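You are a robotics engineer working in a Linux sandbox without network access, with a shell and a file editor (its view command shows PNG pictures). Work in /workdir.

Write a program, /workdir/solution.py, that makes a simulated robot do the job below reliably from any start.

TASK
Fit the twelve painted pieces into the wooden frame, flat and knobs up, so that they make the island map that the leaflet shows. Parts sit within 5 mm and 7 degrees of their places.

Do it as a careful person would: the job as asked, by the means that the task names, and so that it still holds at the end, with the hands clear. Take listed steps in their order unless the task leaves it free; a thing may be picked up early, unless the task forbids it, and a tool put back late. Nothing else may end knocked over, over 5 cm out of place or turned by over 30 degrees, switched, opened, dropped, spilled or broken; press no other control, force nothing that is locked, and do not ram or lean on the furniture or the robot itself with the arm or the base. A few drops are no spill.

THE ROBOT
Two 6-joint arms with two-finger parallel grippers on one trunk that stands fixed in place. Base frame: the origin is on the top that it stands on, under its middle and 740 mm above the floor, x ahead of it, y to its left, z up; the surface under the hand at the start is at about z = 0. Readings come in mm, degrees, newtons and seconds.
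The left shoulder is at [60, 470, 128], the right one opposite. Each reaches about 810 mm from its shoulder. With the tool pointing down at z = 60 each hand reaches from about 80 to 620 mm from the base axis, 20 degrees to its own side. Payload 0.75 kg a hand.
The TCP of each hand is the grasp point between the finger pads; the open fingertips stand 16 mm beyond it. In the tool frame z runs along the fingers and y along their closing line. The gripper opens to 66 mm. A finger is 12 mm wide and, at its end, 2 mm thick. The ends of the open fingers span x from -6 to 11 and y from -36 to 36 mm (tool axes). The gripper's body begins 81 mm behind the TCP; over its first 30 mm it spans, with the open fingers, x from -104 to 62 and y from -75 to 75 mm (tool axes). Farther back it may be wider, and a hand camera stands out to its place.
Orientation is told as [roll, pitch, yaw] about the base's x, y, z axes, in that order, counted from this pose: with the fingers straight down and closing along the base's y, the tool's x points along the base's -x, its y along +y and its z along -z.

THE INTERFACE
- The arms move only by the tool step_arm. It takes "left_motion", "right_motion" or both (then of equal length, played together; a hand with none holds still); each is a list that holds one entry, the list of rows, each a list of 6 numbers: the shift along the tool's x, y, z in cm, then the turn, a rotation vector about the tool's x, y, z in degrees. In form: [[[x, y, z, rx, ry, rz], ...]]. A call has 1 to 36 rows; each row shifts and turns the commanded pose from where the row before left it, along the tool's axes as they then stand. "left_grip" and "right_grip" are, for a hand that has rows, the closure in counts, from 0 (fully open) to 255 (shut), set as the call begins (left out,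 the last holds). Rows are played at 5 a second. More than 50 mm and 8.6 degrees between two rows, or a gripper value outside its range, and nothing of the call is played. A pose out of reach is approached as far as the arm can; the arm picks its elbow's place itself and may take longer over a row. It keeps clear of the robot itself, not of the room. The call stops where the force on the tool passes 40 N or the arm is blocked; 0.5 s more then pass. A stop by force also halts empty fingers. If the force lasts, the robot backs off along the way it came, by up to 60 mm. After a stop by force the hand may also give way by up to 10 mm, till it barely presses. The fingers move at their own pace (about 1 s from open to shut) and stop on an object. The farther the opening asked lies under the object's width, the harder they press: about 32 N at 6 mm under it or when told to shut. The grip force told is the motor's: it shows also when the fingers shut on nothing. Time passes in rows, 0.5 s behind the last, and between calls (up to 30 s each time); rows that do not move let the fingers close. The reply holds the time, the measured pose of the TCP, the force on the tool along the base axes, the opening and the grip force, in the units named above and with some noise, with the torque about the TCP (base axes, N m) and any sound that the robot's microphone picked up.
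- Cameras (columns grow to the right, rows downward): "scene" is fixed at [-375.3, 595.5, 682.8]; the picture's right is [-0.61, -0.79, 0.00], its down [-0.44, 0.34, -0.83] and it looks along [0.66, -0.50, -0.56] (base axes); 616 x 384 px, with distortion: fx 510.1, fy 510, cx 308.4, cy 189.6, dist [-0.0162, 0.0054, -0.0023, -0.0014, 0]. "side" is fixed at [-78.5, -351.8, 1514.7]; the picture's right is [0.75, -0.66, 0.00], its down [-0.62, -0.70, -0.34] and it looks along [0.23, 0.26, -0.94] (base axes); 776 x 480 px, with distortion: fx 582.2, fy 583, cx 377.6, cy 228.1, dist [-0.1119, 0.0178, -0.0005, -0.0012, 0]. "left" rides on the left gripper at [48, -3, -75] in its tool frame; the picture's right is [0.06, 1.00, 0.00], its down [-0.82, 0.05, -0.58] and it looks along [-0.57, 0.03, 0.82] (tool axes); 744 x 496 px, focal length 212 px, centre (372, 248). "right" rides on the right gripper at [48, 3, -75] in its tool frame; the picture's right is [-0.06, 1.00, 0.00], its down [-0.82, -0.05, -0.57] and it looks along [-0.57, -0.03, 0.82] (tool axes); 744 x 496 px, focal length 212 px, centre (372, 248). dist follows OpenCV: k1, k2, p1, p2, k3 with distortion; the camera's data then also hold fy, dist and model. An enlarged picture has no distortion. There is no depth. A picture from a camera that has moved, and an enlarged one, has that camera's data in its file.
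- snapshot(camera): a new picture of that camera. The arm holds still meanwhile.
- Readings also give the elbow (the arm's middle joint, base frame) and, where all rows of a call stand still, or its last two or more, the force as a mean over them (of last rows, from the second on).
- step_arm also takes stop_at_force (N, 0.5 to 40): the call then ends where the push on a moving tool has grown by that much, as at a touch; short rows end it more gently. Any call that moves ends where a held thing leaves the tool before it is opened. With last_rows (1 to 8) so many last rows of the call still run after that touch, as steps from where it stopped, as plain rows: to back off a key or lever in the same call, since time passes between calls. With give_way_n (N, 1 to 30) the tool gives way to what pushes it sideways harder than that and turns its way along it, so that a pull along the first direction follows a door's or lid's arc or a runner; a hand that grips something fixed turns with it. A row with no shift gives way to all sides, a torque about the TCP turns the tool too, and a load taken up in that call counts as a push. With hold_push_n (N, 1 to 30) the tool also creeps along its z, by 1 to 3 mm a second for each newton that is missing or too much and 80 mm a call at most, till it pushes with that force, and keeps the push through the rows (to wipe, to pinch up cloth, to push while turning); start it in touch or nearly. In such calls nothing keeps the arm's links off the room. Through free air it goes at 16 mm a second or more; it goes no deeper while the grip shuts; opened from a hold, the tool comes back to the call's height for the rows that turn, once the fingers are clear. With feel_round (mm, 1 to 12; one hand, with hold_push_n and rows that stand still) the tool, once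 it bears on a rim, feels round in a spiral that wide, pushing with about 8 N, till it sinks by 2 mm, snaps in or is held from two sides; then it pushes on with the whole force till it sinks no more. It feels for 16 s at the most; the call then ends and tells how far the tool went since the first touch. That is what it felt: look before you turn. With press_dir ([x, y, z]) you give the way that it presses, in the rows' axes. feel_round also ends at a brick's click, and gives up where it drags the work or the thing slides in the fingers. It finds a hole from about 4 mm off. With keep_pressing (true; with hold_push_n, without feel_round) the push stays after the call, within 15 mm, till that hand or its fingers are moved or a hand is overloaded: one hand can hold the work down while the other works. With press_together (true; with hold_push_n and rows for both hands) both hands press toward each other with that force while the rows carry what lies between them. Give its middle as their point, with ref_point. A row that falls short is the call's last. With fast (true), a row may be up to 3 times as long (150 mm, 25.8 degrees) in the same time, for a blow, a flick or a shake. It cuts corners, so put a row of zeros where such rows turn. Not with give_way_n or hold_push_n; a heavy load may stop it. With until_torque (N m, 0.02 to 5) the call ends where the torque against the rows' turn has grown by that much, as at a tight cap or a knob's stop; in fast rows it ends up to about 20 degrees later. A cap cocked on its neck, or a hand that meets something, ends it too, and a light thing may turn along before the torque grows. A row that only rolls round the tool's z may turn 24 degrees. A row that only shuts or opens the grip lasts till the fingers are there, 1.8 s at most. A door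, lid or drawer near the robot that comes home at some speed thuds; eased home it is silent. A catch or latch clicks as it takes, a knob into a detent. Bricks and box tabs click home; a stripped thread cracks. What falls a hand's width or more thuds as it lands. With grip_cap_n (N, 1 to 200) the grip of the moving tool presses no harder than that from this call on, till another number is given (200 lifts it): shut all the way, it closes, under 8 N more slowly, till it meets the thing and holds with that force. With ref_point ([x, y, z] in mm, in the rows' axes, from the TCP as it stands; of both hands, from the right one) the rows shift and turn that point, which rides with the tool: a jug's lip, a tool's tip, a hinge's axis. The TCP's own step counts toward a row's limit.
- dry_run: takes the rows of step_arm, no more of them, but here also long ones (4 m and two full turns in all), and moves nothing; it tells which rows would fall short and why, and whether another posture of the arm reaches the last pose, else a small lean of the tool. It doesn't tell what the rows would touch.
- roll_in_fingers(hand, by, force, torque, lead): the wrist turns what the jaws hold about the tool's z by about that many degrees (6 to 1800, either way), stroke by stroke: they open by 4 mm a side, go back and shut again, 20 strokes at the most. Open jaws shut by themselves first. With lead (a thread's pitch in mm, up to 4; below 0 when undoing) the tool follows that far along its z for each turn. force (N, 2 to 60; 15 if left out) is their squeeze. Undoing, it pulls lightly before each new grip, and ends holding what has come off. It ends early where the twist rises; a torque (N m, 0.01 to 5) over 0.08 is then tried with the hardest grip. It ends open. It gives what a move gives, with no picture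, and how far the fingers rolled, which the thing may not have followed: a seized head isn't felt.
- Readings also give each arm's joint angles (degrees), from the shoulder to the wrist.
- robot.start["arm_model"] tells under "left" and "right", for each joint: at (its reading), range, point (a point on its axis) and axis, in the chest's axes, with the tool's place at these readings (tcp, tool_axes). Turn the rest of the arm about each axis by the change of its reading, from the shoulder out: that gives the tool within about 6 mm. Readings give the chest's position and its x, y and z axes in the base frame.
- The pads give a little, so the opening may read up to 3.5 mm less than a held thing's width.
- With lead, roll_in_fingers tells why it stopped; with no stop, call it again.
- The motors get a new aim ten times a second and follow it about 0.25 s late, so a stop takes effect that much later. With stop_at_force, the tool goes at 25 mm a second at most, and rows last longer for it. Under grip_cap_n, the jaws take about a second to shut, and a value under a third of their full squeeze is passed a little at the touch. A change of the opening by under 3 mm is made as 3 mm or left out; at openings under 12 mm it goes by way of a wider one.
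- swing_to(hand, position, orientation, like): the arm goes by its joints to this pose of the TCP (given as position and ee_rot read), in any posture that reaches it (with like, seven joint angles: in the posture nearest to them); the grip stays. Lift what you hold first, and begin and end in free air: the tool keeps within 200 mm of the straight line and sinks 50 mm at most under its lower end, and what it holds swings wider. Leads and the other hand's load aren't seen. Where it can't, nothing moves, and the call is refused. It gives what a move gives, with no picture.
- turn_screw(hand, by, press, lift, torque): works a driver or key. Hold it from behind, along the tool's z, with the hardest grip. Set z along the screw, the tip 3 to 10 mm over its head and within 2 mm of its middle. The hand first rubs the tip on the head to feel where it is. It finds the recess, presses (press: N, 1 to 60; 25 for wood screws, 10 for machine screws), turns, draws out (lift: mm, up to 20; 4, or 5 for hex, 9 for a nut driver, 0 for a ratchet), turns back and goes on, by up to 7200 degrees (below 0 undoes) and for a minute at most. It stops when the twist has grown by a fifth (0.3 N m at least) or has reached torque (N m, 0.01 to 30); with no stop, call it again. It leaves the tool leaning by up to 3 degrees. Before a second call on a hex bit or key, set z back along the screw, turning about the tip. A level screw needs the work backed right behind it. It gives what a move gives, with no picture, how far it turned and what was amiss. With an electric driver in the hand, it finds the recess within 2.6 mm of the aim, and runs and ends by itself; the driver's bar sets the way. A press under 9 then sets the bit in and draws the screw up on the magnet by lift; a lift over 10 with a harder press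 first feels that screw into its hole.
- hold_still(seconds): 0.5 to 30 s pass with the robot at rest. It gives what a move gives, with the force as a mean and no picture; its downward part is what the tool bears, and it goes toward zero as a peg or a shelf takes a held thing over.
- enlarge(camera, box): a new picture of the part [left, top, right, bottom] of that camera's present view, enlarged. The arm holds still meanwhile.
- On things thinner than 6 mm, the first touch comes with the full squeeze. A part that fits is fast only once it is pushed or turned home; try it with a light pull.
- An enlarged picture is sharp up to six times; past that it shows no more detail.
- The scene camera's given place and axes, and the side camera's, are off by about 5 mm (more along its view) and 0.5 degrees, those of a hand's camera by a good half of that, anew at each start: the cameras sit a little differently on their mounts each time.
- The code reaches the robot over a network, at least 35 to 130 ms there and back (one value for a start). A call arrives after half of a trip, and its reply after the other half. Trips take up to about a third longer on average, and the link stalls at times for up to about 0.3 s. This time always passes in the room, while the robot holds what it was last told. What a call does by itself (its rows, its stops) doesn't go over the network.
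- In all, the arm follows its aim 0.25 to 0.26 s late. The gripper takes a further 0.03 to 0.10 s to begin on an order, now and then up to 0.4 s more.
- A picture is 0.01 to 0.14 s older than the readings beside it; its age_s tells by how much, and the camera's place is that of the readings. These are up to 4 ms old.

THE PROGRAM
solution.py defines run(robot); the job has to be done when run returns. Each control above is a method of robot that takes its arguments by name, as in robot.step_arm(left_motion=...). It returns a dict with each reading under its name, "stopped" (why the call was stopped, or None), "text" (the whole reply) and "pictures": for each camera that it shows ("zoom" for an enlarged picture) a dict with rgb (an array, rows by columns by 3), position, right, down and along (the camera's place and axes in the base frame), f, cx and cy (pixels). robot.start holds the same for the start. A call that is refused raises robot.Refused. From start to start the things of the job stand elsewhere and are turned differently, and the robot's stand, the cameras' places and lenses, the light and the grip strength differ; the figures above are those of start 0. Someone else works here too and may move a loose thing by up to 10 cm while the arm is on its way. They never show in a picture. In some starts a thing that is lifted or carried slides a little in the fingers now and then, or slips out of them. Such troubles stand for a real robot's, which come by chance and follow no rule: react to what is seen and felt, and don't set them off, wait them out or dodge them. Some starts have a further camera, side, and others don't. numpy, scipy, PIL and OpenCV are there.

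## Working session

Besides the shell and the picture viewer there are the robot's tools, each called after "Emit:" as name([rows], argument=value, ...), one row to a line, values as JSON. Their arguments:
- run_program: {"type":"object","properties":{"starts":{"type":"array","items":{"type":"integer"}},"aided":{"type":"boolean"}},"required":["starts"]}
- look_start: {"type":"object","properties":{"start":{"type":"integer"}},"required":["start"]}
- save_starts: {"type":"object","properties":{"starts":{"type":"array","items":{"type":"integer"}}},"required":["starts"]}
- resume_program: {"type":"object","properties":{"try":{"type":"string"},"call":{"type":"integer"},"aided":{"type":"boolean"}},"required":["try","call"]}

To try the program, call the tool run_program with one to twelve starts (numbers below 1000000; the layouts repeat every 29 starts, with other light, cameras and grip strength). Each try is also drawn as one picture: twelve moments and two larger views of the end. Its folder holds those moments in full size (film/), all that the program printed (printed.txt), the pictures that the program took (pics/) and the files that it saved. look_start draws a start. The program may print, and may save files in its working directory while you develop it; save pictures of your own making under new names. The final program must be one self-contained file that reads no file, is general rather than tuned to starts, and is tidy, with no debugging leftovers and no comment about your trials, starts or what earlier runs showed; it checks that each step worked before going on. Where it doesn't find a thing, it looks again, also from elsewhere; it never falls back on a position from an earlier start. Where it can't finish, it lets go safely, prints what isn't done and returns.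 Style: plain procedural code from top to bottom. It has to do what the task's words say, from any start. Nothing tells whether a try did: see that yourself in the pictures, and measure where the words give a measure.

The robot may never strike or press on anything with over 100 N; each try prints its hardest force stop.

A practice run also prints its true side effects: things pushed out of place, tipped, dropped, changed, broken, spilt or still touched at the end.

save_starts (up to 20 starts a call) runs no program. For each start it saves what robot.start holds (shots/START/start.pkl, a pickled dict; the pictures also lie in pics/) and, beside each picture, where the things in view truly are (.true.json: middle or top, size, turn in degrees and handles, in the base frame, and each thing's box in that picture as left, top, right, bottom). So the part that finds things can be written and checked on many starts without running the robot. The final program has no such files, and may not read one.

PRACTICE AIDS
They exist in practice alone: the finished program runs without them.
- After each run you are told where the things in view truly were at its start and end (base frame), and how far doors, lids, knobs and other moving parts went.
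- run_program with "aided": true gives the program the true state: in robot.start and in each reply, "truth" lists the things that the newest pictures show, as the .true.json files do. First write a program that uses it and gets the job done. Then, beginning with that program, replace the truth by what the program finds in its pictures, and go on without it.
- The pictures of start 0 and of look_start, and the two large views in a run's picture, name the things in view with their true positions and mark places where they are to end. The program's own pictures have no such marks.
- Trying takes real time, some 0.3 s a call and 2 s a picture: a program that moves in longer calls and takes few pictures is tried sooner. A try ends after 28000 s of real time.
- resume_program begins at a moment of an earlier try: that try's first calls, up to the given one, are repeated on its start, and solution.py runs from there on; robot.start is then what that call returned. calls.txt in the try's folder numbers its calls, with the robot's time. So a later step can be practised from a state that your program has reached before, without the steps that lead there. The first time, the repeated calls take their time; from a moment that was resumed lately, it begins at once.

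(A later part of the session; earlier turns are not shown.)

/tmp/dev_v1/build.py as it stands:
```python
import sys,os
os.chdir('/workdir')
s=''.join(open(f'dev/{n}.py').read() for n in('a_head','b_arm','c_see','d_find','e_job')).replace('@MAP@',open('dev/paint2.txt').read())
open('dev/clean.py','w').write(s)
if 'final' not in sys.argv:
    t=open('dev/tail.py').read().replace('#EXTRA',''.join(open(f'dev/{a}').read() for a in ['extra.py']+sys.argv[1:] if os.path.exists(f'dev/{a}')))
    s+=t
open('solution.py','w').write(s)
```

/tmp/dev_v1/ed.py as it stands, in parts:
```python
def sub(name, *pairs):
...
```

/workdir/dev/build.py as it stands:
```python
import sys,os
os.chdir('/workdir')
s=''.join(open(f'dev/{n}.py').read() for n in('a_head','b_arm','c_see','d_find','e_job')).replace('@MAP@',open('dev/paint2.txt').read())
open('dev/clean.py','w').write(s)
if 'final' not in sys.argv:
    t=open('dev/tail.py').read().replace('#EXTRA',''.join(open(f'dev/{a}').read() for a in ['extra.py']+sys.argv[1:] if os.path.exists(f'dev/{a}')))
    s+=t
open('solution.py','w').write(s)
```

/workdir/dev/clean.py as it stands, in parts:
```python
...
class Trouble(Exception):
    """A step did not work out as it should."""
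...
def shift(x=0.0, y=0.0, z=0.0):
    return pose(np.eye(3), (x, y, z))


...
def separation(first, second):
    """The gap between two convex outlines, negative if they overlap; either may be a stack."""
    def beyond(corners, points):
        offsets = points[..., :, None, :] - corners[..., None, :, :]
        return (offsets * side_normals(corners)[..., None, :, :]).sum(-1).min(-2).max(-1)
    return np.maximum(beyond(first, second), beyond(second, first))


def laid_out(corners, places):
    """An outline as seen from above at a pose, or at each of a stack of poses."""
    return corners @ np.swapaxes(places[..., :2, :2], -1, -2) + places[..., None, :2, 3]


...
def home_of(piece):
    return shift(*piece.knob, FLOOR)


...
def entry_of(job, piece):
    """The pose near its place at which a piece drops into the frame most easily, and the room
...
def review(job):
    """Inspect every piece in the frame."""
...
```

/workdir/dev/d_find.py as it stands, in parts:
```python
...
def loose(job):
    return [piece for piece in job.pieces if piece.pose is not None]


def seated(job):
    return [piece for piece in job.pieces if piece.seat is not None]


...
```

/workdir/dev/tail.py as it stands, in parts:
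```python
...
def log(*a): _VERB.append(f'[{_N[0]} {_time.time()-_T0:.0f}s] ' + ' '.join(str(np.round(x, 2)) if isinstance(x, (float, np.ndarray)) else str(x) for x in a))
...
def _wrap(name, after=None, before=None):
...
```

```bash
cd /workdir && cat dev/tail.py && cat dev/drop.py && cat dev/rooms.py && python3 dev/rooms.py 022 026 029 | tail -40; awk 'length>100{print FILENAME": "FNR": "length}' dev/clean.py
```

```text
# ================= development only
import pickle as _pickle, time as _time, traceback as _tb, functools as _ft
np.set_printoptions(linewidth=200, suppress=True, precision=2)
_CALLS = []; _N = [0]; _T0 = _time.time(); _JOB = [None]; _VERB = []
def log(*a): _VERB.append(f'[{_N[0]} {_time.time()-_T0:.0f}s] ' + ' '.join(str(np.round(x, 2)) if isinstance(x, (float, np.ndarray)) else str(x) for x in a))
class _Rec:
    def __init__(s, robot): s._r = robot; s.start = robot.start; s.Refused = robot.Refused; _CALLS.append(('start', {}, _strip(robot.start)))
    def __getattr__(s, name):
        def call(**kw):
            _N[0] += 1
            try: r = getattr(s._r, name)(**kw)
            except s.Refused as e: _CALLS.append((name, kw, str(e))); raise
            _CALLS.append((name, kw, _strip(r)))
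            if name != 'dry_run' and (r.get('stopped') or 'reach' in r.get('text', '') or 'short' in r.get('text', '') or 'clear' in r.get('text', '') or 'sound' in r.get('text', '').lower()): log('TEXT', [l for l in r['text'].split('\n') if not l.startswith(('left_', 'right_', 'time', 'chest'))])
            return r
        return call
def _strip(r):
    r = dict(r); r['pictures'] = {k: {a: b for a, b in p.items() if a != 'rgb'} for k, p in r.get('pictures', {}).items()}; return r
def _wrap(name, after=None, before=None):
    f = globals()[name]
    def g(*a, **k):
        n = _N[0]
        if before: before(*a, **k)
        try: r = f(*a, **k)
        except Trouble as e: log(name, 'TROUBLE', e); raise
        if after: after(r, _N[0] - n, *a, **k)
        return r
    globals()[name] = g
def pp(T): return None if T is None else np.r_[T[:3, 3], heading(T), tilt(T)].round(2)
def ps(s): return None if s is None else (pp(s.pose), int(s.count), round(float(s.share), 2))
_wrap('begin', lambda r, n, *a: _JOB.__setitem__(0, r))
_wrap('match_frame', lambda r, n, *a: log('match_frame', r[0], pp(r[1])))
_wrap('sight_frame', lambda r, n, *a: log('sight_frame', ps(r), r and np.sqrt(np.diag(r.covariance))))
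_wrap('calibrate', lambda r, n, job, arm: log('calibrated', arm.side, job.errors.reshape(2, -1), pp(job.frame), arm.tint, '\n', np.array([untwist(inv(tool_pose(arm, j) @ arm.mount @ inv(c)) @ job.frame) for j, c, w in arm.sightings])))
_wrap('find_leaflet', lambda r, n, job, arm: log('leaflet', pp(job.leaflet @ shift(y=96.5))))
_wrap('candidates', lambda r, n, *a: log('cands', len(r)))
_wrap('in_reach', lambda r, n, job, arm, path: r or log('DRY', _CALLS[-1][2]['text'][:150]))
_wrap('find_again', lambda r, n, job, arm, piece, g: r or log('MOVED', piece.index, pp(piece.pose)))
_wrap('attempt', lambda r, n, *a: r or log('ATTEMPT FAILED'))
_wrap('fit_loose', lambda r, n, pics, piece, g: log('fit_loose', piece.index, pp(r)))
_wrap('settle', lambda r, n, job, arm, goal, slack, above, **k: log('settle', lined_up(arm, goal, slack, above), n, slack, miss_after_sink(arm, goal), tool_pose(arm)[2, 3] - goal[2, 3] - above))
_wrap('sink', lambda r, n, job, arm, z, *a: log('sink', n, r, _CALLS[-1][2].get(arm.side + '_force')))
def _gr(g): return round(float(np.degrees(np.arctan2(-g[1, 0], -g[0, 0])))), round(float(np.degrees(np.arcsin(-g[2, 0]))))
_wrap('plan', lambda r, n, job, piece: log('=== plan', piece.index, r[0].side, _gr(r[1]), 'bend', round(joints_for(r[0], job.frame @ home_of(piece) @ r[1])[2]), pp(r[2])))
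_wrap('fit_piece', lambda r, n, pics, piece, *a: log('  fit_piece', piece.index, ps(r)))
for _n in ('fit_in', 'put_down', 'review', 'take_stock', 'next_step'): _wrap(_n)
_wrap('fit_fallen', lambda r, n, pic, piece, m: log('fit_fallen', piece.index, len(m), ps(r)))
_wrap('survey', lambda r, n, job, *a: report(job))
_wrap('see_hold', lambda r, n, job, arm, pics: log('hold' if r else 'NOHOLD', arm.gap, untwist(arm.hold @ _G[0])))
_G = [None]
_wrap('pick', before=lambda job, arm, piece, grasp: _G.__setitem__(0, grasp))
_wrap('see_tray', lambda r, n, job, pics: log('tray', pp(r)))
def _off(piece, T): return np.r_[T[:2, 3] - piece.knob, T[2, 3] - FLOOR, heading(T), tilt(T)]
_wrap('see_work', lambda r, n, job, arm: log('piece in tray', _off(arm.piece, inv(r) @ tool_pose(arm) @ arm.hold)))
_wrap('entry_of', lambda r, n, job, piece: log('entry', _off(piece, r[0]), r[1]))
_wrap('dip_into_gap', lambda r, n, job, arm: log('dipped' if r is not None else 'CAUGHT', n))
_wrap('lies_home', lambda r, n, piece, seat: log('lies_home', piece.index, r, _off(piece, seat), 'packed', piece.packing))
_wrap('inspect', lambda r, n, job, arm, piece: log('seats', [(p.index, _off(p, p.seat)[[0, 1, 3]].round(1).tolist()) for p in job.pieces if p.seat is not None]))
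_wrap('learn_paint_marks', lambda r, n, pic, piece, b: log('paint marks', len(r), len(piece.edge_marks)))
def report(job):
    for p in job.pieces:
        if p.pose is not None: log(p.index, apply(p.pose, [*(p.outline.max(0) + p.outline.min(0)) / 2, 0]), heading(p.pose))
#EXTRA
_run = run
def run(robot):
    if 'left' not in robot.start.get('pictures', {}):
        robot.start = dict(robot.hold_still(seconds=1)); robot.start['pictures'] = {c: robot.snapshot(camera=c)['pictures'][c] for c in ('left', 'right')}
    try: _run(_Rec(robot))
    except Exception: log(_tb.format_exc()); print(_tb.format_exc()[-600:])
    finally:
        log('end', 'sim time', [c[2].get('time') for c in _CALLS if isinstance(c[2], dict) and 'time' in c[2]][-1])
        if type(robot).__name__ != 'Replay':
            _pickle.dump(_CALLS, open('calls.pkl', 'wb')); open('verbose.txt', 'w').write('\n'.join(_VERB) + '\n')
_rng = np.random.default_rng()
_DROPS = {1: 'table', 4: 'on', 6: 'on', 7: 'gap', 9: 'on', 10: 'gap'}
def _inject(job, arm):
    piece = arm.piece; kind = _DROPS.pop(piece.index, None)
    if kind is None: return
    if kind != 'table':
        for _ in range(200):
            if kind == 'rim': at = np.r_[_rng.uniform(-100, 100), -90 + _rng.uniform(-25, 25)]
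            elif kind == 'gap': at = piece.knob + _rng.uniform(-15, 15, 2)
            else:
                s = seated(job); at = s[_rng.integers(len(s))].knob + _rng.uniform(-30, 30, 2)
            goal = lifted(job.frame @ planar(*at, _rng.uniform(-25, 25), FLOOR)) @ inv(arm.hold)
            if clearance(job, arm, goal) > MARGIN + 3: break
        travel(job, arm, goal)
    log('INJECT', piece.index, kind, pp(tool_pose(arm) @ arm.hold))
    rest(job, arm, 170); rest(job, arm, SHUT)
    arm.command, arm.halted = forward(arm, arm.joints), True
    raise Trouble('injected drop ' + kind)
_wrap('fit_in', before=_inject)
import sys,re,numpy as np
from collections import defaultdict
def nums(s): return [float(x) for x in re.findall(r'-?\d+\.?\d*',s)]
R=defaultdict(list);O=defaultdict(list);C=defaultdict(int);S=defaultdict(list)
for d in sys.argv[1:]:
    cur=None;fresh=False
    for l in open(d+'/verbose.txt'):
        t=l.split('] ',1)[-1]
        if t.startswith('=== plan'): cur=int(t.split()[2]);dips=0
        elif t.startswith('entry'): room=nums(t)[-1]
        elif t.startswith('dipped'): R[cur].append(room);fresh=True;dips+=1
        elif t.startswith('CAUGHT'): C[cur]+=1
        elif t.startswith('lies_home') and fresh:
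            v=nums(t);O[cur].append((v[1]-v[-2],v[2]-v[-1],v[4]));fresh=False;S[cur].append(dips)
np.set_printoptions(precision=2,suppress=True,linewidth=200)
for p in sorted(R):
    o=np.array(O[p]);print(p,len(R[p]),'room',np.sort(R[p])[:5],np.median(R[p]).round(2),'caught',C[p],'redips',sum(S[p])-len(S[p]),'off mean',o.mean(0),'sd',o.std(0),'worst',np.sort(np.hypot(o[:,0],o[:,1]))[-4:])
dev/clean.py: 1081: 102Traceback (most recent call last):
  File "/workdir/dev/rooms.py", line 7, in <module>
    for l in open(d+'/verbose.txt'):
             ~~~~^^^^^^^^^^^^^^^^^^
FileNotFoundError: [Errno 2] No such file or directory: '022/verbose.txt'
```

```bash
cd /workdir && ls runs/026 | head; python3 dev/rooms.py runs/022/* runs/026/* 2>&1 | tail -14; cat dev/ed.py; grep -n "def next_step" -A22 dev/e_job.py
```

```text
Traceback (most recent call last):
  File "/workdir/dev/rooms.py", line 7, in <module>
    for l in open(d+'/verbose.txt'):
             ~~~~^^^^^^^^^^^^^^^^^^
FileNotFoundError: [Errno 2] No such file or directory: 'runs/022/*/verbose.txt'
def sub(name, *pairs):
    p=f'/workdir/dev/{name}.py'; s=open(p).read()
    for old,new in zip(pairs[::2],pairs[1::2]):
        if isinstance(old,tuple):
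            i=s.index(old[0]); j=s.index(old[1],i) if old[1] else len(s); s=s[:i]+new+s[j:]
        else:
            assert s.count(old)==1,(name,s.count(old),old); s=s.replace(old,new)
    open(p,'w').write(s)
386:def next_step(job):
387-    """Move the first loose piece on; when none is left, make sure that all lie in place."""
388-    if job.upset:
389-        take_stock(job)
390-    for piece in missing(job):
391-        if piece.last_near is not None:
392-            search_near(job, piece)
393-    if missing(job) and (job.vain_surveys < 2 or not loose(job)):
394-        survey(job)
395-        job.vain_surveys += bool(missing(job))
396-    if job.upset and not (missing(job) or astray_on_frame(job)):
397-        review(job)
398-    job.upset = False
399-    if loose(job):
400-        move_piece(job, loose(job)[0])
401-    elif not missing(job):
402-        review(job)
403-        job.done = len(seated(job)) == len(job.pieces)
404-
405-
406-def attempt(job, step, *arguments):
407-    """Run a step; returns whether it went without trouble."""
408-    try:ls: cannot access 'runs/026': No such file or directory
```

```bash
cd /workdir && ls; ls runs | tail -30; cat dev/brief.py
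```

```text
dev
pics
runs
shots
solution.py
start0
view
022_start31
022_start32
022_start33
022_start50
022_start51
022_start52
022_start53
022_start54
022_start55
022_start56
022_start57
023_start53
024_start53
025_start53
026_start35
026_start38
026_start40
026_start41
026_start42
026_start45
026_start46
026_start49
026_start82
026_start84
027_start46
028_start46
029_start21
029_start22
029_start23
029_start25
import sys,re,numpy as np
def nums(s): return [float(x) for x in re.findall(r'-?\d+\.?\d*',s)]
for d in sys.argv[1:]:
    L=open(d+'/verbose.txt').read().split('\n');rooms=[];ev=[];room=None;cur=None;zs=[];gaps=[];F=[]
    for l in L:
        t=l.split('] ',1)[-1];n=l[1:].split(' ')[0]
        if t.startswith('=== plan'): cur=t.split()[2]
        elif t.startswith('entry'): room=nums(t)[-1]
        elif t.startswith('dipped'): rooms.append((room,cur,int(t.split()[1])))
        elif t.startswith('CAUGHT'): ev.append(f'{n}:p{cur} caught({room})')
        elif t.startswith('MOVED'): ev.append(f'{n}:{t[:8]}')
        elif t.startswith('TEXT'): ev.append(f'{n}:{t[:90]}')
        elif t.startswith('next_step TROUBLE'): ev.append(f'{n}:p{cur} {t[-28:]}')
        elif t.startswith('hold'): v=nums(t);zs.append(v[1:7])
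        elif t.startswith('sink'): F.append(np.linalg.norm(nums(t)[-3:]))
    zs=np.array(zs)
    print(d[5:],'tight',sorted(rooms)[:2],'slow',max(r[2] for r in rooms),'holdmax',np.abs(zs).max(0).round(0).astype(int),'F',round(max(F)),ev)
```

```bash
cd /workdir && python3 dev/rooms.py runs/022_* runs/026_* runs/029_* 2>&1 | tail -14; python3 dev/brief.py runs/022_* runs/026_*
```

```text
0 29 room [2.52 2.52 2.52 2.52 2.52] 2.52 caught 0 redips 3 off mean [ 0.62 -0.37 -0.07] sd [0.7  0.5  0.51] worst [1.66 1.88 2.14 3.25]
1 25 room [2.5  2.51 2.52 2.52 2.52] 2.52 caught 0 redips 0 off mean [ 0.68 -0.45  0.  ] sd [0.68 0.43 0.24] worst [1.67 1.97 2.22 2.77]
2 24 room [2.52 2.52 2.52 2.52 2.52] 2.52 caught 0 redips 0 off mean [-0.04 -0.13  0.05] sd [0.62 0.43 0.13] worst [1.07 1.17 1.56 1.72]
3 25 room [1.52 1.72 1.92 2.04 2.07] 2.32 caught 0 redips 0 off mean [-0.98 -0.21 -0.04] sd [0.9  0.79 0.14] worst [1.75 1.84 3.41 4.7 ]
4 23 room [0.92 1.41 1.45 1.69 1.71] 1.9 caught 0 redips 0 off mean [ 0.31 -0.42  0.04] sd [0.63 0.48 0.16] worst [1.47 1.57 1.91 2.4 ]
5 23 room [2.5  2.5  2.51 2.51 2.51] 2.54 caught 0 redips 0 off mean [ 0.6  -0.54 -0.04] sd [0.63 0.31 0.17] worst [1.33 1.45 1.52 1.56]
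6 23 room [0.95 1.12 1.21 1.26 1.29] 1.64 caught 0 redips 0 off mean [ 0.01 -0.73 -0.01] sd [0.59 0.51 0.15] worst [1.35 1.42 1.74 2.42]
7 27 room [1.92 2.12 2.12 2.2  2.2 ] 2.52 caught 0 redips 3 off mean [-0.99 -0.24 -0.14] sd [0.64 0.8  0.27] worst [1.99 2.09 2.11 4.18]
8 24 room [-0.08  0.15  0.36  0.52  0.72] 0.92 caught 0 redips 1 off mean [0.46 0.39 0.01] sd [0.71 0.41 0.11] worst [1.23 1.38 1.42 3.26]
9 23 room [1.69 1.7  1.71 1.72 1.72] 1.92 caught 0 redips 0 off mean [0.19 0.44 0.16] sd [0.74 0.4  0.2 ] worst [1.26 1.8  1.81 1.82]
10 23 room [-0.09  0.24  0.28  0.32  0.41] 0.58 caught 0 redips 0 off mean [-0.1   0.51 -0.09] sd [0.98 0.46 0.22] worst [1.45 2.02 2.48 3.02]
11 24 room [1.32 1.32 1.52 1.7  1.71] 1.72 caught 0 redips 0 off mean [-0.67  0.51  0.  ] sd [1.14 0.68 0.21] worst [1.17 2.72 3.21 5.7 ]
022_start29 tight [(0.54, '10', 24), (0.92, '8', 21)] slow 60 holdmax [3 0 4 1 7 3] F 11 []
022_start31 tight [(0.5, '10', 109), (0.95, '6', 31)] slow 109 holdmax [3 0 4 1 1 9] F 8 ['351:p3 ow 1 is not held by its knob']
022_start32 tight [(0.24, '10', 25), (0.36, '8', 28)] slow 28 holdmax [2 0 2 1 2 1] F 9 ['489:p5 ow 2 is not held by its knob']
022_start33 tight [(0.92, '8', 24), (1.14, '10', 19)] slow 80 holdmax [3 1 3 1 9 4] F 11 []
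022_start50 tight [(0.32, '10', 25), (0.92, '8', 37)] slow 37 holdmax [3 0 3 1 2 2] F 12 []
022_start51 tight [(0.15, '8', 20), (0.52, '10', 60)] slow 60 holdmax [6 2 3 2 3 4] F 15 ['534:MOVED 6 ', '721:p7 es not lie flat at its place']
022_start52 tight [(0.81, '10', 20), (1.12, '6', 15)] slow 20 holdmax [1 0 2 1 3 2] F 11 ['238:p1 ow 1 is not held by its knob', '847:p11 es not lie flat at its place']
022_start53 tight [(2.52, '0', 19), (2.52, '1', 13)] slow 19 holdmax [1 0 2 1 1 4] F 11 ['278:p1 iece 3 of row 1 to its place', '291:p1 iece 3 of row 1 to its place', '304:p1 iece 3 of row 1 to its place', '317:p1 iece 3 of row 1 to its place', '330:p1 iece 3 of row 1 to its place', '343:p1 iece 3 of row 1 to its place', '356:p1 iece 3 of row 1 to its place', '369:p1 iece 3 of row 1 to its place', '382:p1 iece 3 of row 1 to its place', '395:p1 iece 3 of row 1 to its place', '408:p1 iece 3 of row 1 to its place', '421:p1 iece 3 of row 1 to its place', '434:p1 iece 3 of row 1 to its place', '447:p1 iece 3 of row 1 to its place', '460:p1 iece 3 of row 1 to its place', '473:p1 iece 3 of row 1 to its place', '486:p1 iece 3 of row 1 to its place', '499:p1 iece 3 of row 1 to its place', '512:p1 iece 3 of row 1 to its place', '525:p1 iece 3 of row 1 to its place']
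022_start54 tight [(0.52, '10', 18), (0.99, '8', 35)] slow 35 holdmax [2 0 2 2 2 1] F 14 []
022_start55 tight [(2.52, '0', 13), (2.52, '0', 15)] slow 15 holdmax [2 0 2 1 0 0] F 13 ['208:p0 iece 2 of row 1 to its place', '225:p0 iece 2 of row 1 to its place', '240:p0 iece 2 of row 1 to its place', '255:p0 iece 2 of row 1 to its place', '270:p0 iece 2 of row 1 to its place', '285:p0 iece 2 of row 1 to its place', '300:p0 iece 2 of row 1 to its place', '315:p0 iece 2 of row 1 to its place', '330:p0 iece 2 of row 1 to its place', '345:p0 iece 2 of row 1 to its place', '360:p0 iece 2 of row 1 to its place', '375:p0 iece 2 of row 1 to its place', '390:p0 iece 2 of row 1 to its place', '405:p0 iece 2 of row 1 to its place', '420:p0 iece 2 of row 1 to its place', '435:p0 iece 2 of row 1 to its place', '450:p0 iece 2 of row 1 to its place', '465:p0 iece 2 of row 1 to its place', '480:p0 iece 2 of row 1 to its place', '495:p0 iece 2 of row 1 to its place']
022_start56 tight [(0.72, '8', 15), (0.97, '10', 24)] slow 24 holdmax [2 0 2 1 2 1] F 10 ['805:MOVED 10']
022_start57 tight [(1.12, '10', 13), (1.32, '8', 15)] slow 26 holdmax [2 0 2 1 1 2] F 8 []
026_start35 tight [(1.02, '10', 42), (1.32, '8', 15)] slow 42 holdmax [2 0 4 1 1 2] F 11 []
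026_start38 tight [(0.41, '10', 25), (0.92, '8', 22)] slow 25 holdmax [2 0 2 1 1 1] F 14 []
026_start40 tight [(0.92, '8', 15), (1.21, '6', 13)] slow 20 holdmax [2 1 2 1 2 1] F 9 []
026_start41 tight [(0.57, '10', 50), (0.72, '8', 19)] slow 50 holdmax [2 0 2 1 2 1] F 12 []
026_start42 tight [(0.42, '10', 40), (0.92, '8', 18)] slow 40 holdmax [2 1 2 2 8 4] F 14 []
026_start45 tight [(-0.09, '10', 13), (0.92, '8', 43)] slow 43 holdmax [1 0 2 1 1 1] F 12 []
026_start46 tight [(1.92, '3', 20), (2.52, '0', 13)] slow 20 holdmax [1 0 3 1 1 1] F 9 ['295:TEXT ["right hand out of reach, approached as far as the arm can: row 3 (row 3: the arm wo', '295:p2 rm fell short (out of reach)', '558:p4 ow 2 is not held by its knob', '586:p4 iece 1 of row 2 to its place', '611:p4 iece 1 of row 2 to its place', '636:p4 iece 1 of row 2 to its place', '661:p4 iece 1 of row 2 to its place', '686:p4 iece 1 of row 2 to its place', '711:p4 iece 1 of row 2 to its place', '736:p4 iece 1 of row 2 to its place', '761:p4 iece 1 of row 2 to its place', '786:p4 iece 1 of row 2 to its place', '811:p4 iece 1 of row 2 to its place', '836:p4 iece 1 of row 2 to its place', '861:p4 iece 1 of row 2 to its place', '886:p4 iece 1 of row 2 to its place', '911:p4 iece 1 of row 2 to its place', '936:p4 iece 1 of row 2 to its place', '961:p4 iece 1 of row 2 to its place', '986:p4 iece 1 of row 2 to its place', '1011:p4 iece 1 of row 2 to its place']
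026_start49 tight [(0.85, '8', 15), (1.32, '10', 34)] slow 34 holdmax [2 0 3 1 2 1] F 9 []
026_start82 tight [(0.72, '8', 17), (0.91, '10', 11)] slow 26 holdmax [3 0 3 1 2 1] F 13 []
026_start84 tight [(0.52, '8', 13), (0.58, '10', 116)] slow 116 holdmax [2 0 6 3 1 1] F 10 ['365:p3 es not lie flat at its place']
```

```bash
cd /workdir && cat > /tmp/e.py <<'EOF'
import sys; sys.path.insert(0,'/workdir/dev')
from ed import sub
sub('e_job',
'''def move_piece(job, piece):''',
'''def make_room(job, piece):
    """If a piece's gap is too narrow, count the neighbour most in its way as loose again."""
    if seated(job) and entry_of(job, piece)[1] < 0:
        wanted = laid_out(piece.outline, shift(*piece.packing) @ home_of(piece))
        gaps = [separation(wanted, laid_out(other.outline, other.seat)) for other in seated(job)]
        other = seated(job)[np.argmin(gaps)]
        other.pose, other.seat = job.frame @ other.seat, None


def move_piece(job, piece):''',
'''        review(job)
    job.upset = False
''',
'''        review(job)
    if job.upset and loose(job):
        make_room(job, loose(job)[0])
    job.upset = False
''')
EOF
python3 /tmp/e.py; grep -n "crest = " -B3 -A4 dev/*.py; grep -n "def survey" -A18 dev/d_find.py
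```

```text
dev/c_see.py-141-    slopes = np.stack(np.gradient(colours, axis=(1, 0)), axis=-1)
dev/c_see.py-142-    slopes /= colours.mean(axis=-1)[..., None, None] + 0.05
dev/c_see.py-143-    strength = norm(slopes, axis=(2, 3))
dev/c_see.py:144:    crest = usable & (strength > 0.04) & (strength >= cv2.dilate(strength, np.ones((1, 5)))) | \
dev/c_see.py-145-        usable & (strength > 0.04) & (strength >= cv2.dilate(strength, np.ones((5, 1))))
dev/c_see.py-146-    _, spaced = np.unique(np.floor(points[crest]), axis=0, return_index=True)
dev/c_see.py-147-    contrasts, _, normals = np.linalg.svd(slopes[crest][spaced])
dev/c_see.py-148-    marks = make_marks(points[crest][spaced], THICKNESS, normals[:, 0], -contrasts[..., 0])
--
dev/clean.py-814-    slopes = np.stack(np.gradient(colours, axis=(1, 0)), axis=-1)
dev/clean.py-815-    slopes /= colours.mean(axis=-1)[..., None, None] + 0.05
dev/clean.py-816-    strength = norm(slopes, axis=(2, 3))
dev/clean.py:817:    crest = usable & (strength > 0.04) & (strength >= cv2.dilate(strength, np.ones((1, 5)))) | \
dev/clean.py-818-        usable & (strength > 0.04) & (strength >= cv2.dilate(strength, np.ones((5, 1))))
dev/clean.py-819-    _, spaced = np.unique(np.floor(points[crest]), axis=0, return_index=True)
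dev/clean.py-820-    contrasts, _, normals = np.linalg.svd(slopes[crest][spaced])
dev/clean.py-821-    marks = make_marks(points[crest][spaced], THICKNESS, normals[:, 0], -contrasts[..., 0])
247:def survey(job):
248-    """Look for the missing pieces all over the table, and then again from other sides."""
249-    views = []
250-    for sign in (1, -1) if job.arms[0].joints[0] < -30 else (-1, 1):
251-        views += [(x, y * sign, 320, 0) for x, y in
252-                  ((150, 60), (40, 260), (175, 320), (315, 340), (455, 360), (590, 390))]
253-    for sign in (-1, 1):
254-        views += [(x, y * sign, 300, 90) for x, y in
255-                  ((480, 560), (240, 560), (480, 420), (230, 380), (480, 280), (150, 220), (260, 70))]
256-    for x, y, distance, yaw in views:
257-        if not missing(job):
258-            return
259-        arm = job.arms[0] if y > 0 else job.arms[1]
260-        if take_view(job, arm, (x, y, 0), distance, -yaw * arm.sign):
261-            spot_pieces(job, arm)
262-
263-
```

```bash
cd /workdir && cat > /tmp/e.py <<'EOF'
import sys; sys.path.insert(0,'/workdir/dev')
from ed import sub
sub('c_see', ('    crest = usable &', '    _, spaced'),
'''    peaks = [strength >= cv2.dilate(strength, np.ones(shape)) for shape in ((1, 5), (5, 1))]
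    crest = usable & (strength > 0.04) & np.any(peaks, axis=0)
''')
sub('d_find', ('    views = []\n    for sign in (1, -1) if', '    for x, y, distance, yaw in views:'),
'''    first = ((150, 60), (40, 260), (175, 320), (315, 340), (455, 360), (590, 390))
    again = ((480, 560), (240, 560), (480, 420), (230, 380), (480, 280), (150, 220), (260, 70))
    signs = (1, -1) if job.arms[0].joints[0] < -30 else (-1, 1)
    views = [(x, y * sign, 320, 0) for sign in signs for x, y in first]
    views += [(x, y * sign, 300, 90) for sign in (-1, 1) for x, y in again]
''')
EOF
python3 /tmp/e.py
cat > dev/crowd.py <<'EOF'
_BAD = {4: (-0.9, -2.5), 9: (2.5, -0.9), 11: (-2.8, -0.9)}
_slide = slide_home
def slide_home(job, arm, tray):
    piece = arm.piece; good = piece.packing
    if piece.index in _BAD:
        piece.packing = np.array(_BAD.pop(piece.index)); log('INJECT crowd', piece.index)
    try: return _slide(job, arm, tray)
    finally: piece.packing = good
_wrap('make_room', lambda r, n, job, piece: log('TEXT make_room', piece.index, [p.index for p in loose(job)]))
EOF
python3 dev/build.py crowd.py && tail -c 1500 solution.py | head -30; python3 -c "import ast;ast.parse(open('solution.py').read())"
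```

```text
da r, n, job, arm, piece: log('seats', [(p.index, _off(p, p.seat)[[0, 1, 3]].round(1).tolist()) for p in job.pieces if p.seat is not None]))
_wrap('learn_paint_marks', lambda r, n, pic, piece, b: log('paint marks', len(r), len(piece.edge_marks)))
def report(job):
    for p in job.pieces:
        if p.pose is not None: log(p.index, apply(p.pose, [*(p.outline.max(0) + p.outline.min(0)) / 2, 0]), heading(p.pose))
_BAD = {4: (-0.9, -2.5), 9: (2.5, -0.9), 11: (-2.8, -0.9)}
_slide = slide_home
def slide_home(job, arm, tray):
    piece = arm.piece; good = piece.packing
    if piece.index in _BAD:
        piece.packing = np.array(_BAD.pop(piece.index)); log('INJECT crowd', piece.index)
    try: return _slide(job, arm, tray)
    finally: piece.packing = good
_wrap('make_room', lambda r, n, job, piece: log('TEXT make_room', piece.index, [p.index for p in loose(job)]))

_run = run
def run(robot):
    if 'left' not in robot.start.get('pictures', {}):
        robot.start = dict(robot.hold_still(seconds=1)); robot.start['pictures'] = {c: robot.snapshot(camera=c)['pictures'][c] for c in ('left', 'right')}
    try: _run(_Rec(robot))
    except Exception: log(_tb.format_exc()); print(_tb.format_exc()[-600:])
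    finally:
        log('end', 'sim time', [c[2].get('time') for c in _CALLS if isinstance(c[2], dict) and 'time' in c[2]][-1])
        if type(robot).__name__ != 'Replay':
            _pickle.dump(_CALLS, open('calls.pkl', 'wb')); open('verbose.txt', 'w').write('\n'.join(_VERB) + '\n')
```

Emit:
run_program(starts=[100,101,102])

```text
start 100: the program ran to its end; ended at 906 s after 1009 calls; force stops 0; side effects: none; picture: runs/030_start100/film.png
truly, at the start (base frame, mm): map piece middle [204.0, -191.0, 14.0], turned 93.0 degrees; map piece middle [613.0, 255.0, 14.0], turned 114.0 degrees; map piece middle [193.0, -393.0, 14.0], turned 149.0 degrees; map piece middle [440.0, 185.0, 14.0], turned 60.0 degrees; map piece middle [189.0, -501.0, 14.0], turned 178.0 degrees; map piece middle [240.0, 315.0, 14.0], turned -75.0 degrees; map piece middle [203.0, 103.0, 14.0], turned -103.0 degrees; map piece middle [468.0, -422.0, 14.0], turned 129.0 degrees; map piece middle [439.0, -333.0, 14.0], turned 5.0 degrees; map piece middle [518.0, 425.0, 14.0], turned -150.0 degrees; map piece middle [416.0, 293.0, 14.0], turned -103.0 degrees; map piece middle [409.0, -239.0, 14.0], turned 65.0 degrees; puzzle frame middle [357.0, -10.0, 12.0], turned -90.0 degrees; map puzzle leaflet middle [617.0, -80.0, 133.0], turned -94.0 degrees
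truly, at the end (base frame, mm): map piece middle [412.0, 71.0, 30.0], turned -90.0 degrees; map piece middle [407.0, 23.0, 30.0], turned -90.0 degrees; map piece middle [414.0, -28.0, 30.0], turned -90.0 degrees; map piece middle [408.0, -88.0, 30.0], turned -90.0 degrees; map piece middle [356.0, 73.0, 30.0], turned -90.0 degrees; map piece middle [351.0, 18.0, 30.0], turned -90.0 degrees; map piece middle [373.0, -42.0, 30.0], turned -90.0 degrees; map piece middle [352.0, -92.0, 30.0], turned -90.0 degrees; map piece middle [305.0, 66.0, 30.0], turned -90.0 degrees; map piece middle [301.0, 6.0, 30.0], turned -90.0 degrees; map piece middle [310.0, -39.0, 30.0], turned -90.0 degrees; map piece middle [300.0, -86.0, 30.0], turned -90.0 degrees; model tree middle [277.0, 788.0, 22.0], turned -90.0 degrees; model tree middle [337.0, 788.0, 22.0], turned -90.0 degrees; model tree middle [397.0, 788.0, 22.0], turned -90.0 degrees; model tree middle [457.0, 788.0, 22.0], turned -90.0 degrees
All twelve pieces lie in place.

start 101: the program ran to its end; ended at 946 s after 1103 calls; force stops 0; side effects: none; picture: runs/030_start101/film.png
truly, at the start (base frame, mm): map piece middle [367.0, -251.0, 14.0], turned 71.0 degrees; map piece middle [172.0, 182.0, 14.0], turned -3.0 degrees; map piece middle [438.0, -336.0, 14.0], turned -8.0 degrees; map piece middle [416.0, 210.0, 14.0], turned -11.0 degrees; map piece middle [138.0, -243.0, 14.0], turned -120.0 degrees; map piece middle [293.0, 517.0, 14.0], turned -123.0 degrees; map piece middle [198.0, 290.0, 14.0], turned -78.0 degrees; map piece middle [402.0, -430.0, 14.0], turned -72.0 degrees; map piece middle [192.0, -90.0, 14.0], turned -150.0 degrees; map piece middle [480.0, 432.0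, 14.0], turned -161.0 degrees; map piece middle [325.0, 267.0, 14.0], turned 0.0 degrees; map piece middle [208.0, -422.0, 14.0], turned 157.0 degrees; puzzle frame middle [357.0, -10.0, 12.0], turned -90.0 degrees; map puzzle leaflet middle [623.0, 42.0, 133.0], turned -92.0 degrees; model tree middle [397.0, 788.0, 22.0], turned -90.0 degrees; model tree middle [337.0, 788.0, 22.0], turned -90.0 degrees
truly, at the end (base frame, mm): map piece middle [413.0, 71.0, 30.0], turned -90.0 degrees; map piece middle [408.0, 23.0, 30.0], turned -90.0 degrees; map piece middle [414.0, -28.0, 30.0], turned -90.0 degrees; map piece middle [408.0, -89.0, 30.0], turned -90.0 degrees; map piece middle [356.0, 72.0, 30.0], turned -90.0 degrees; map piece middle [351.0, 18.0, 30.0], turned -90.0 degrees; map piece middle [373.0, -44.0, 30.0], turned -90.0 degrees; map piece middle [351.0, -92.0, 30.0], turned -90.0 degrees; map piece middle [305.0, 66.0, 30.0], turned -90.0 degrees; map piece middle [301.0, 4.0, 30.0], turned -90.0 degrees; map piece middle [311.0, -41.0, 30.0], turned -90.0 degrees; map piece middle [299.0, -86.0, 30.0], turned -90.0 degrees; model tree middle [277.0, 788.0, 22.0], turned -90.0 degrees; model tree middle [337.0, 788.0, 22.0], turned -90.0 degrees; model tree middle [397.0, 788.0, 22.0], turned -90.0 degrees; model tree middle [457.0, 788.0, 22.0], turned -90.0 degrees
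Trouble: piece 4 of row 3 is not held by its knob
All twelve pieces lie in place.

start 102: the program ran to its end; ended at 863 s after 1006 calls; force stops 0; side effects: none; picture: runs/030_start102/film.png
truly, at the start (base frame, mm): map piece middle [503.0, -360.0, 14.0], turned 162.0 degrees; map piece middle [372.0, 307.0, 14.0], turned -34.0 degrees; map piece middle [341.0, -593.0, 14.0], turned 136.0 degrees; map piece middle [363.0, 146.0, 14.0], turned 60.0 degrees; map piece middle [328.0, -364.0, 14.0], turned -175.0 degrees; map piece middle [383.0, 411.0, 14.0], turned -51.0 degrees; map piece middle [234.0, 127.0, 14.0], turned 30.0 degrees; map piece middle [600.0, -413.0, 14.0], turned 81.0 degrees; map piece middle [425.0, -249.0, 14.0], turned -95.0 degrees; map piece middle [153.0, 246.0, 14.0], turned 111.0 degrees; map piece middle [570.0, 323.0, 14.0], turned -129.0 degrees; map piece middle [204.0, -241.0, 14.0], turned 0.0 degrees; puzzle frame middle [357.0, -60.0, 12.0], turned -90.0 degrees; map puzzle leaflet middle [628.0, -37.0, 133.0], turned -91.0 degrees
truly, at the end (base frame, mm): map piece middle [412.0, 21.0, 30.0], turned -90.0 degrees; map piece middle [408.0, -27.0, 30.0], turned -90.0 degrees; map piece middle [414.0, -78.0, 30.0], turned -90.0 degrees; map piece middle [409.0, -137.0, 30.0], turned -90.0 degrees; map piece middle [357.0, 23.0, 30.0], turned -90.0 degrees; map piece middle [351.0, -32.0, 30.0], turned -90.0 degrees; map piece middle [373.0, -92.0, 30.0], turned -90.0 degrees; map piece middle [352.0, -142.0, 30.0], turned -90.0 degrees; map piece middle [307.0, 17.0, 30.0], turned -90.0 degrees; map piece middle [301.0, -44.0, 30.0], turned -90.0 degrees; map piece middle [312.0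, -91.0, 30.0], turned -90.0 degrees; map piece middle [299.0, -135.0, 30.0], turned -90.0 degrees; model tree middle [337.0, 738.0, 22.0], turned -90.0 degrees; model tree middle [397.0, 738.0, 22.0], turned -90.0 degrees; model tree middle [457.0, 738.0, 22.0], turned -90.0 degrees; castle tower middle [367.0, 800.0, 21.0], turned -90.0 degrees
All twelve pieces lie in place.
```

```bash
cd /workdir && python3 dev/brief.py runs/030_*; for d in runs/030_*; do echo $d; grep -E "INJECT|CAUGHT|make_room|dipped|lies_home (4|8|9|10|11) " $d/verbose.txt | cut -c1-130 | grep -A3 INJECT | head -20; done; grep -n "NOHOLD\|not held" -B8 -A14 runs/030_start101/verbose.txt | cut -c1-170 | head -60
```

```text
030_start100 tight [(-0.63, '10', 39), (-0.42, '8', 27)] slow 39 holdmax [2 1 3 1 2 2] F 10 ['151:TEXT make_room 0 [0, 1, 2, 3, 4, 5, 6, 7, 8, 9, 11, 10]']
030_start101 tight [(-0.5, '10', 44), (0.12, '8', 72)] slow 72 holdmax [ 2  0  3  1 10  4] F 10 ['142:TEXT make_room 0 [0, 1, 2, 3, 4, 5, 6, 7, 8, 9, 11, 10]', '820:p11 ow 3 is not held by its knob', '872:TEXT make_room 11 [11, 10]', '1002:p10 caught(-1.06)']
030_start102 tight [(-0.85, '10', 43), (-0.08, '8', 56)] slow 56 holdmax [2 0 2 1 1 2] F 12 ['141:TEXT make_room 0 [0, 1, 2, 3, 4, 5, 6, 7, 8, 9, 11, 10]', '680:MOVED 9 ', '902:p10 caught(-0.79)']
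runs/030_start100
[520 434s] INJECT crowd 4
[534 442s] lies_home 4 True [-1.07 -3.11 -0.06 -0.05  0.35] packed [-0.9  1.4]
[574 470s] dipped 18
[623 503s] dipped 12
--
[818 650s] INJECT crowd 9
[831 657s] lies_home 9 True [ 3.16 -0.1  -0.27  0.48  1.08] packed [ 0.3 -0.9]
[877 690s] dipped 22
[877 690s] INJECT crowd 11
[893 700s] lies_home 11 True [-1.68  0.56  0.04 -0.08  0.8 ] packed [ 0.9 -0.9]
[957 741s] dipped 39
[965 745s] lies_home 10 True [-1.44 -0.89  0.16  0.22  0.55] packed [-0.6 -0.9]
runs/030_start101
[477 403s] INJECT crowd 4
[492 412s] lies_home 4 True [ 0.02 -2.02  0.21 -0.06  0.74] packed [-0.9  1.4]
[530 438s] dipped 14
[579 471s] dipped 11
--
[788 619s] INJECT crowd 9
[804 628s] lies_home 9 True [ 3.19 -0.54  0.01  0.2   0.83] packed [ 0.3 -0.9]
[847 653s] lies_home 4 True [-0.33 -1.09  0.49 -0.09  0.7 ] packed [-0.9  1.4]
[853 657s] lies_home 8 True [-0.75 -0.61  0.43 -0.1   0.44] packed [-0.9 -0.9]
--
[906 695s] INJECT crowd 11
[919 703s] lies_home 11 True [-3.35 -0.47  0.31  0.21  0.45] packed [ 0.9 -0.9]
[1002 756s] CAUGHT 60
[1047 789s] dipped 44
runs/030_start102
[412 344s] INJECT crowd 4
[428 353s] lies_home 4 True [ 0.03 -2.39  0.28  0.08  0.31] packed [-0.9  1.4]
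[466 380s] dipped 11
[515 413s] dipped 12
--
[753 572s] INJECT crowd 9
[769 581s] lies_home 9 True [ 2.97 -0.36  0.26  0.45  0.59] packed [ 0.3 -0.9]
[803 606s] dipped 12
[803 606s] INJECT crowd 11
[816 613s] lies_home 11 True [-3.07 -0.92  0.09 -0.01  0.66] packed [ 0.9 -0.9]
[902 671s] CAUGHT 30
[946 701s] dipped 43
511-[804 628s] lies_home 9 True [ 3.19 -0.54  0.01  0.2   0.83] packed [ 0.3 -0.9]
512-[804 628s] seats [(0, [-0.9, 0.7, -0.1]), (1, [-1.5, 0.7, -0.2]), (2, [-2.4, 0.7, -0.0]), (3, [-0.3, 0.6, 0.0]), (4, [-0.2, -0.9, -0.3]), (5, [0.5, 1.3, 0.1]), (6, [-
513-[807 632s] === plan 11 right (-110, -12) bend 81 None
514-[812 634s]   fit_piece 11 (array([ 202.86, -417.53,    0.98,  156.74,    0.07]), 153, 1.0)
515-[812 634s] fit_loose 11 [ 202.86 -417.53    0.98  156.74    0.07]
516-[812 634s] paint marks 219 153
517-[814 635s] settle True 1 1.0 [ 0.36 -0.25  0.    0.33 -0.45  0.18] 1.6
518-[815 636s] sink 1 0.75 [-2.0, -0.9, 0.6]
519:[820 638s] pick TROUBLE piece 4 of row 3 is not held by its knob
520:[820 638s] next_step TROUBLE piece 4 of row 3 is not held by its knob
521-[820 638s] ATTEMPT FAILED
522-[827 642s] match_frame 0.75 [357.  -9.   0. -90.   0.]
523-[827 642s] sight_frame (array([357.54, -10.92,  -0.45, -90.32,   0.3 ]), 1349, 0.87) [0.2  0.11 0.34 0.22 0.11 0.07]
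524-[833 645s] cands 1
525-[834 646s]   fit_piece 11 (array([ 255.75, -430.07,    1.16,  157.07,    0.11]), 362, 0.97)
526-[834 646s] fit_loose 11 [ 255.75 -430.07    1.16  157.07    0.11]
527-[841 650s] tray [357.42  -9.71   0.06 -90.36   0.1 ]
528-[841 650s]   fit_piece 0 (array([414.79,  73.34,  16.96, -90.36,   0.26]), 269, 0.95)
529-[841 650s] lies_home 0 True [-0.75  0.47  0.78 -0.    0.17] packed [-0.9  0.9]
530-[841 650s] seats [(0, [-0.8, 0.6, 0.0]), (1, [-1.6, 0.6, -0.0]), (2, [-2.4, 0.7, -0.0]), (3, [-0.3, 0.6, 0.0]), (4, [-0.4, -1.0, -0.3]), (5, [0.4, 1.4, 0.2]), (6, [-0
531-[844 652s] tray [357.52  -9.73  -0.04 -90.38   0.08]
532-[844 652s]   fit_piece 1 (array([406.66,  23.68,  16.39, -90.31,   0.55]), 555, 0.98)
533-[844 652s] lies_home 1 True [-1.68  0.53  0.36  0.07  0.5 ] packed [-1.2  0.9]
534-[844 652s] seats [(0, [-0.9, 0.7, 0.2]), (1, [-1.6, 0.5, 0.0]), (2, [-2.3, 0.7, 0.0]), (3, [-0.3, 0.6, 0.0]), (4, [-0.3, -1.1, -0.2]), (5, [0.4, 1.3, 0.2]), (6, [-0.2
```

```bash
cd /workdir && cat >> dev/crowd.py <<'EOF'
_FAIL = {8, 10}
def _fail(job, arm):
    if arm.piece.index in _FAIL:
        _FAIL.discard(arm.piece.index); raise Trouble('injected: does not go into its gap')
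_wrap('dip_into_gap', before=_fail)
EOF
python3 dev/build.py crowd.py
```

```text
(no output)
```

Emit:
run_program(starts=[103,104])

```text
start 103: the program ran to its end; ended at 1371 s after 1459 calls; force stops 0; side effects: none; picture: runs/031_start103/film.png
truly, at the start (base frame, mm): map piece middle [235.0, -255.0, 14.0], turned 20.0 degrees; map piece middle [340.0, 321.0, 14.0], turned 152.0 degrees; map piece middle [248.0, -490.0, 14.0], turned 131.0 degrees; map piece middle [345.0, 150.0, 14.0], turned -7.0 degrees; map piece middle [356.0, -363.0, 14.0], turned -113.0 degrees; map piece middle [107.0, 338.0, 14.0], turned -163.0 degrees; map piece middle [206.0, 191.0, 14.0], turned -72.0 degrees; map piece middle [570.0, -350.0, 14.0], turned 159.0 degrees; map piece middle [264.0, -367.0, 14.0], turned -11.0 degrees; map piece middle [234.0, 410.0, 14.0], turned 18.0 degrees; map piece middle [571.0, 265.0, 14.0], turned 4.0 degrees; map piece middle [322.0, -264.0, 14.0], turned -66.0 degrees; puzzle frame middle [307.0, -60.0, 12.0], turned -90.0 degrees; map puzzle leaflet middle [576.0, -60.0, 133.0], turned -90.0 degrees
truly, at the end (base frame, mm): map piece middle [363.0, 22.0, 30.0], turned -90.0 degrees; map piece middle [358.0, -27.0, 30.0], turned -90.0 degrees; map piece middle [364.0, -78.0, 30.0], turned -90.0 degrees; map piece middle [359.0, -138.0, 30.0], turned -90.0 degrees; map piece middle [306.0, 23.0, 30.0], turned -90.0 degrees; map piece middle [301.0, -32.0, 30.0], turned -90.0 degrees; map piece middle [323.0, -91.0, 30.0], turned -90.0 degrees; map piece middle [302.0, -141.0, 30.0], turned -90.0 degrees; map piece middle [255.0, 17.0, 30.0], turned -90.0 degrees; map piece middle [251.0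, -44.0, 30.0], turned -90.0 degrees; map piece middle [261.0, -91.0, 30.0], turned -90.0 degrees; map piece middle [249.0, -135.0, 30.0], turned -90.0 degrees; model tree middle [287.0, 738.0, 22.0], turned -90.0 degrees; model tree middle [347.0, 738.0, 22.0], turned -90.0 degrees; model tree middle [227.0, 738.0, 22.0], turned -90.0 degrees; model tree middle [407.0, 738.0, 22.0], turned -90.0 degrees
Trouble: injected: does not go into its gap
Trouble: the frame is not where it was
Trouble: injected: does not go into its gap
All twelve pieces lie in place.

start 104: the program ran to its end; ended at 1011 s after 1140 calls; force stops 0; side effects: none; picture: runs/031_start104/film.png
truly, at the start (base frame, mm): map piece middle [324.0, -530.0, 14.0], turned -61.0 degrees; map piece middle [564.0, 299.0, 14.0], turned -7.0 degrees; map piece middle [192.0, -477.0, 14.0], turned -155.0 degrees; map piece middle [408.0, 188.0, 14.0], turned -2.0 degrees; map piece middle [506.0, -414.0, 14.0], turned -56.0 degrees; map piece middle [193.0, 472.0, 14.0], turned -92.0 degrees; map piece middle [87.0, 78.0, 14.0], turned -166.0 degrees; map piece middle [376.0, -248.0, 14.0], turned -6.0 degrees; map piece middle [73.0, -126.0, 14.0], turned 14.0 degrees; map piece middle [358.0, 462.0, 14.0], turned 114.0 degrees; map piece middle [306.0, 259.0, 14.0], turned 102.0 degrees; map piece middle [94.0, -225.0, 14.0], turned 162.0 degrees; puzzle frame middle [307.0, -10.0, 12.0], turned -90.0 degrees; map puzzle leaflet middle [565.0, -106.0, 133.0], turned -87.0 degrees
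truly, at the end (base frame, mm): map piece middle [362.0, 71.0, 30.0], turned -90.0 degrees; map piece middle [358.0, 22.0, 30.0], turned -90.0 degrees; map piece middle [364.0, -30.0, 30.0], turned -90.0 degrees; map piece middle [358.0, -88.0, 30.0], turned -90.0 degrees; map piece middle [307.0, 73.0, 30.0], turned -90.0 degrees; map piece middle [301.0, 16.0, 30.0], turned -90.0 degrees; map piece middle [323.0, -44.0, 30.0], turned -90.0 degrees; map piece middle [302.0, -92.0, 30.0], turned -90.0 degrees; map piece middle [256.0, 66.0, 30.0], turned -90.0 degrees; map piece middle [251.0, 4.0, 30.0], turned -90.0 degrees; map piece middle [261.0, -41.0, 30.0], turned -90.0 degrees; map piece middle [249.0, -86.0, 30.0], turned -90.0 degrees; model tree middle [287.0, 788.0, 22.0], turned -90.0 degrees; model tree middle [347.0, 788.0, 22.0], turned -90.0 degrees; model tree middle [227.0, 788.0, 22.0], turned -90.0 degrees; model tree middle [407.0, 788.0, 22.0], turned -90.0 degrees
Trouble: injected: does not go into its gap
Trouble: injected: does not go into its gap
All twelve pieces lie in place.
```

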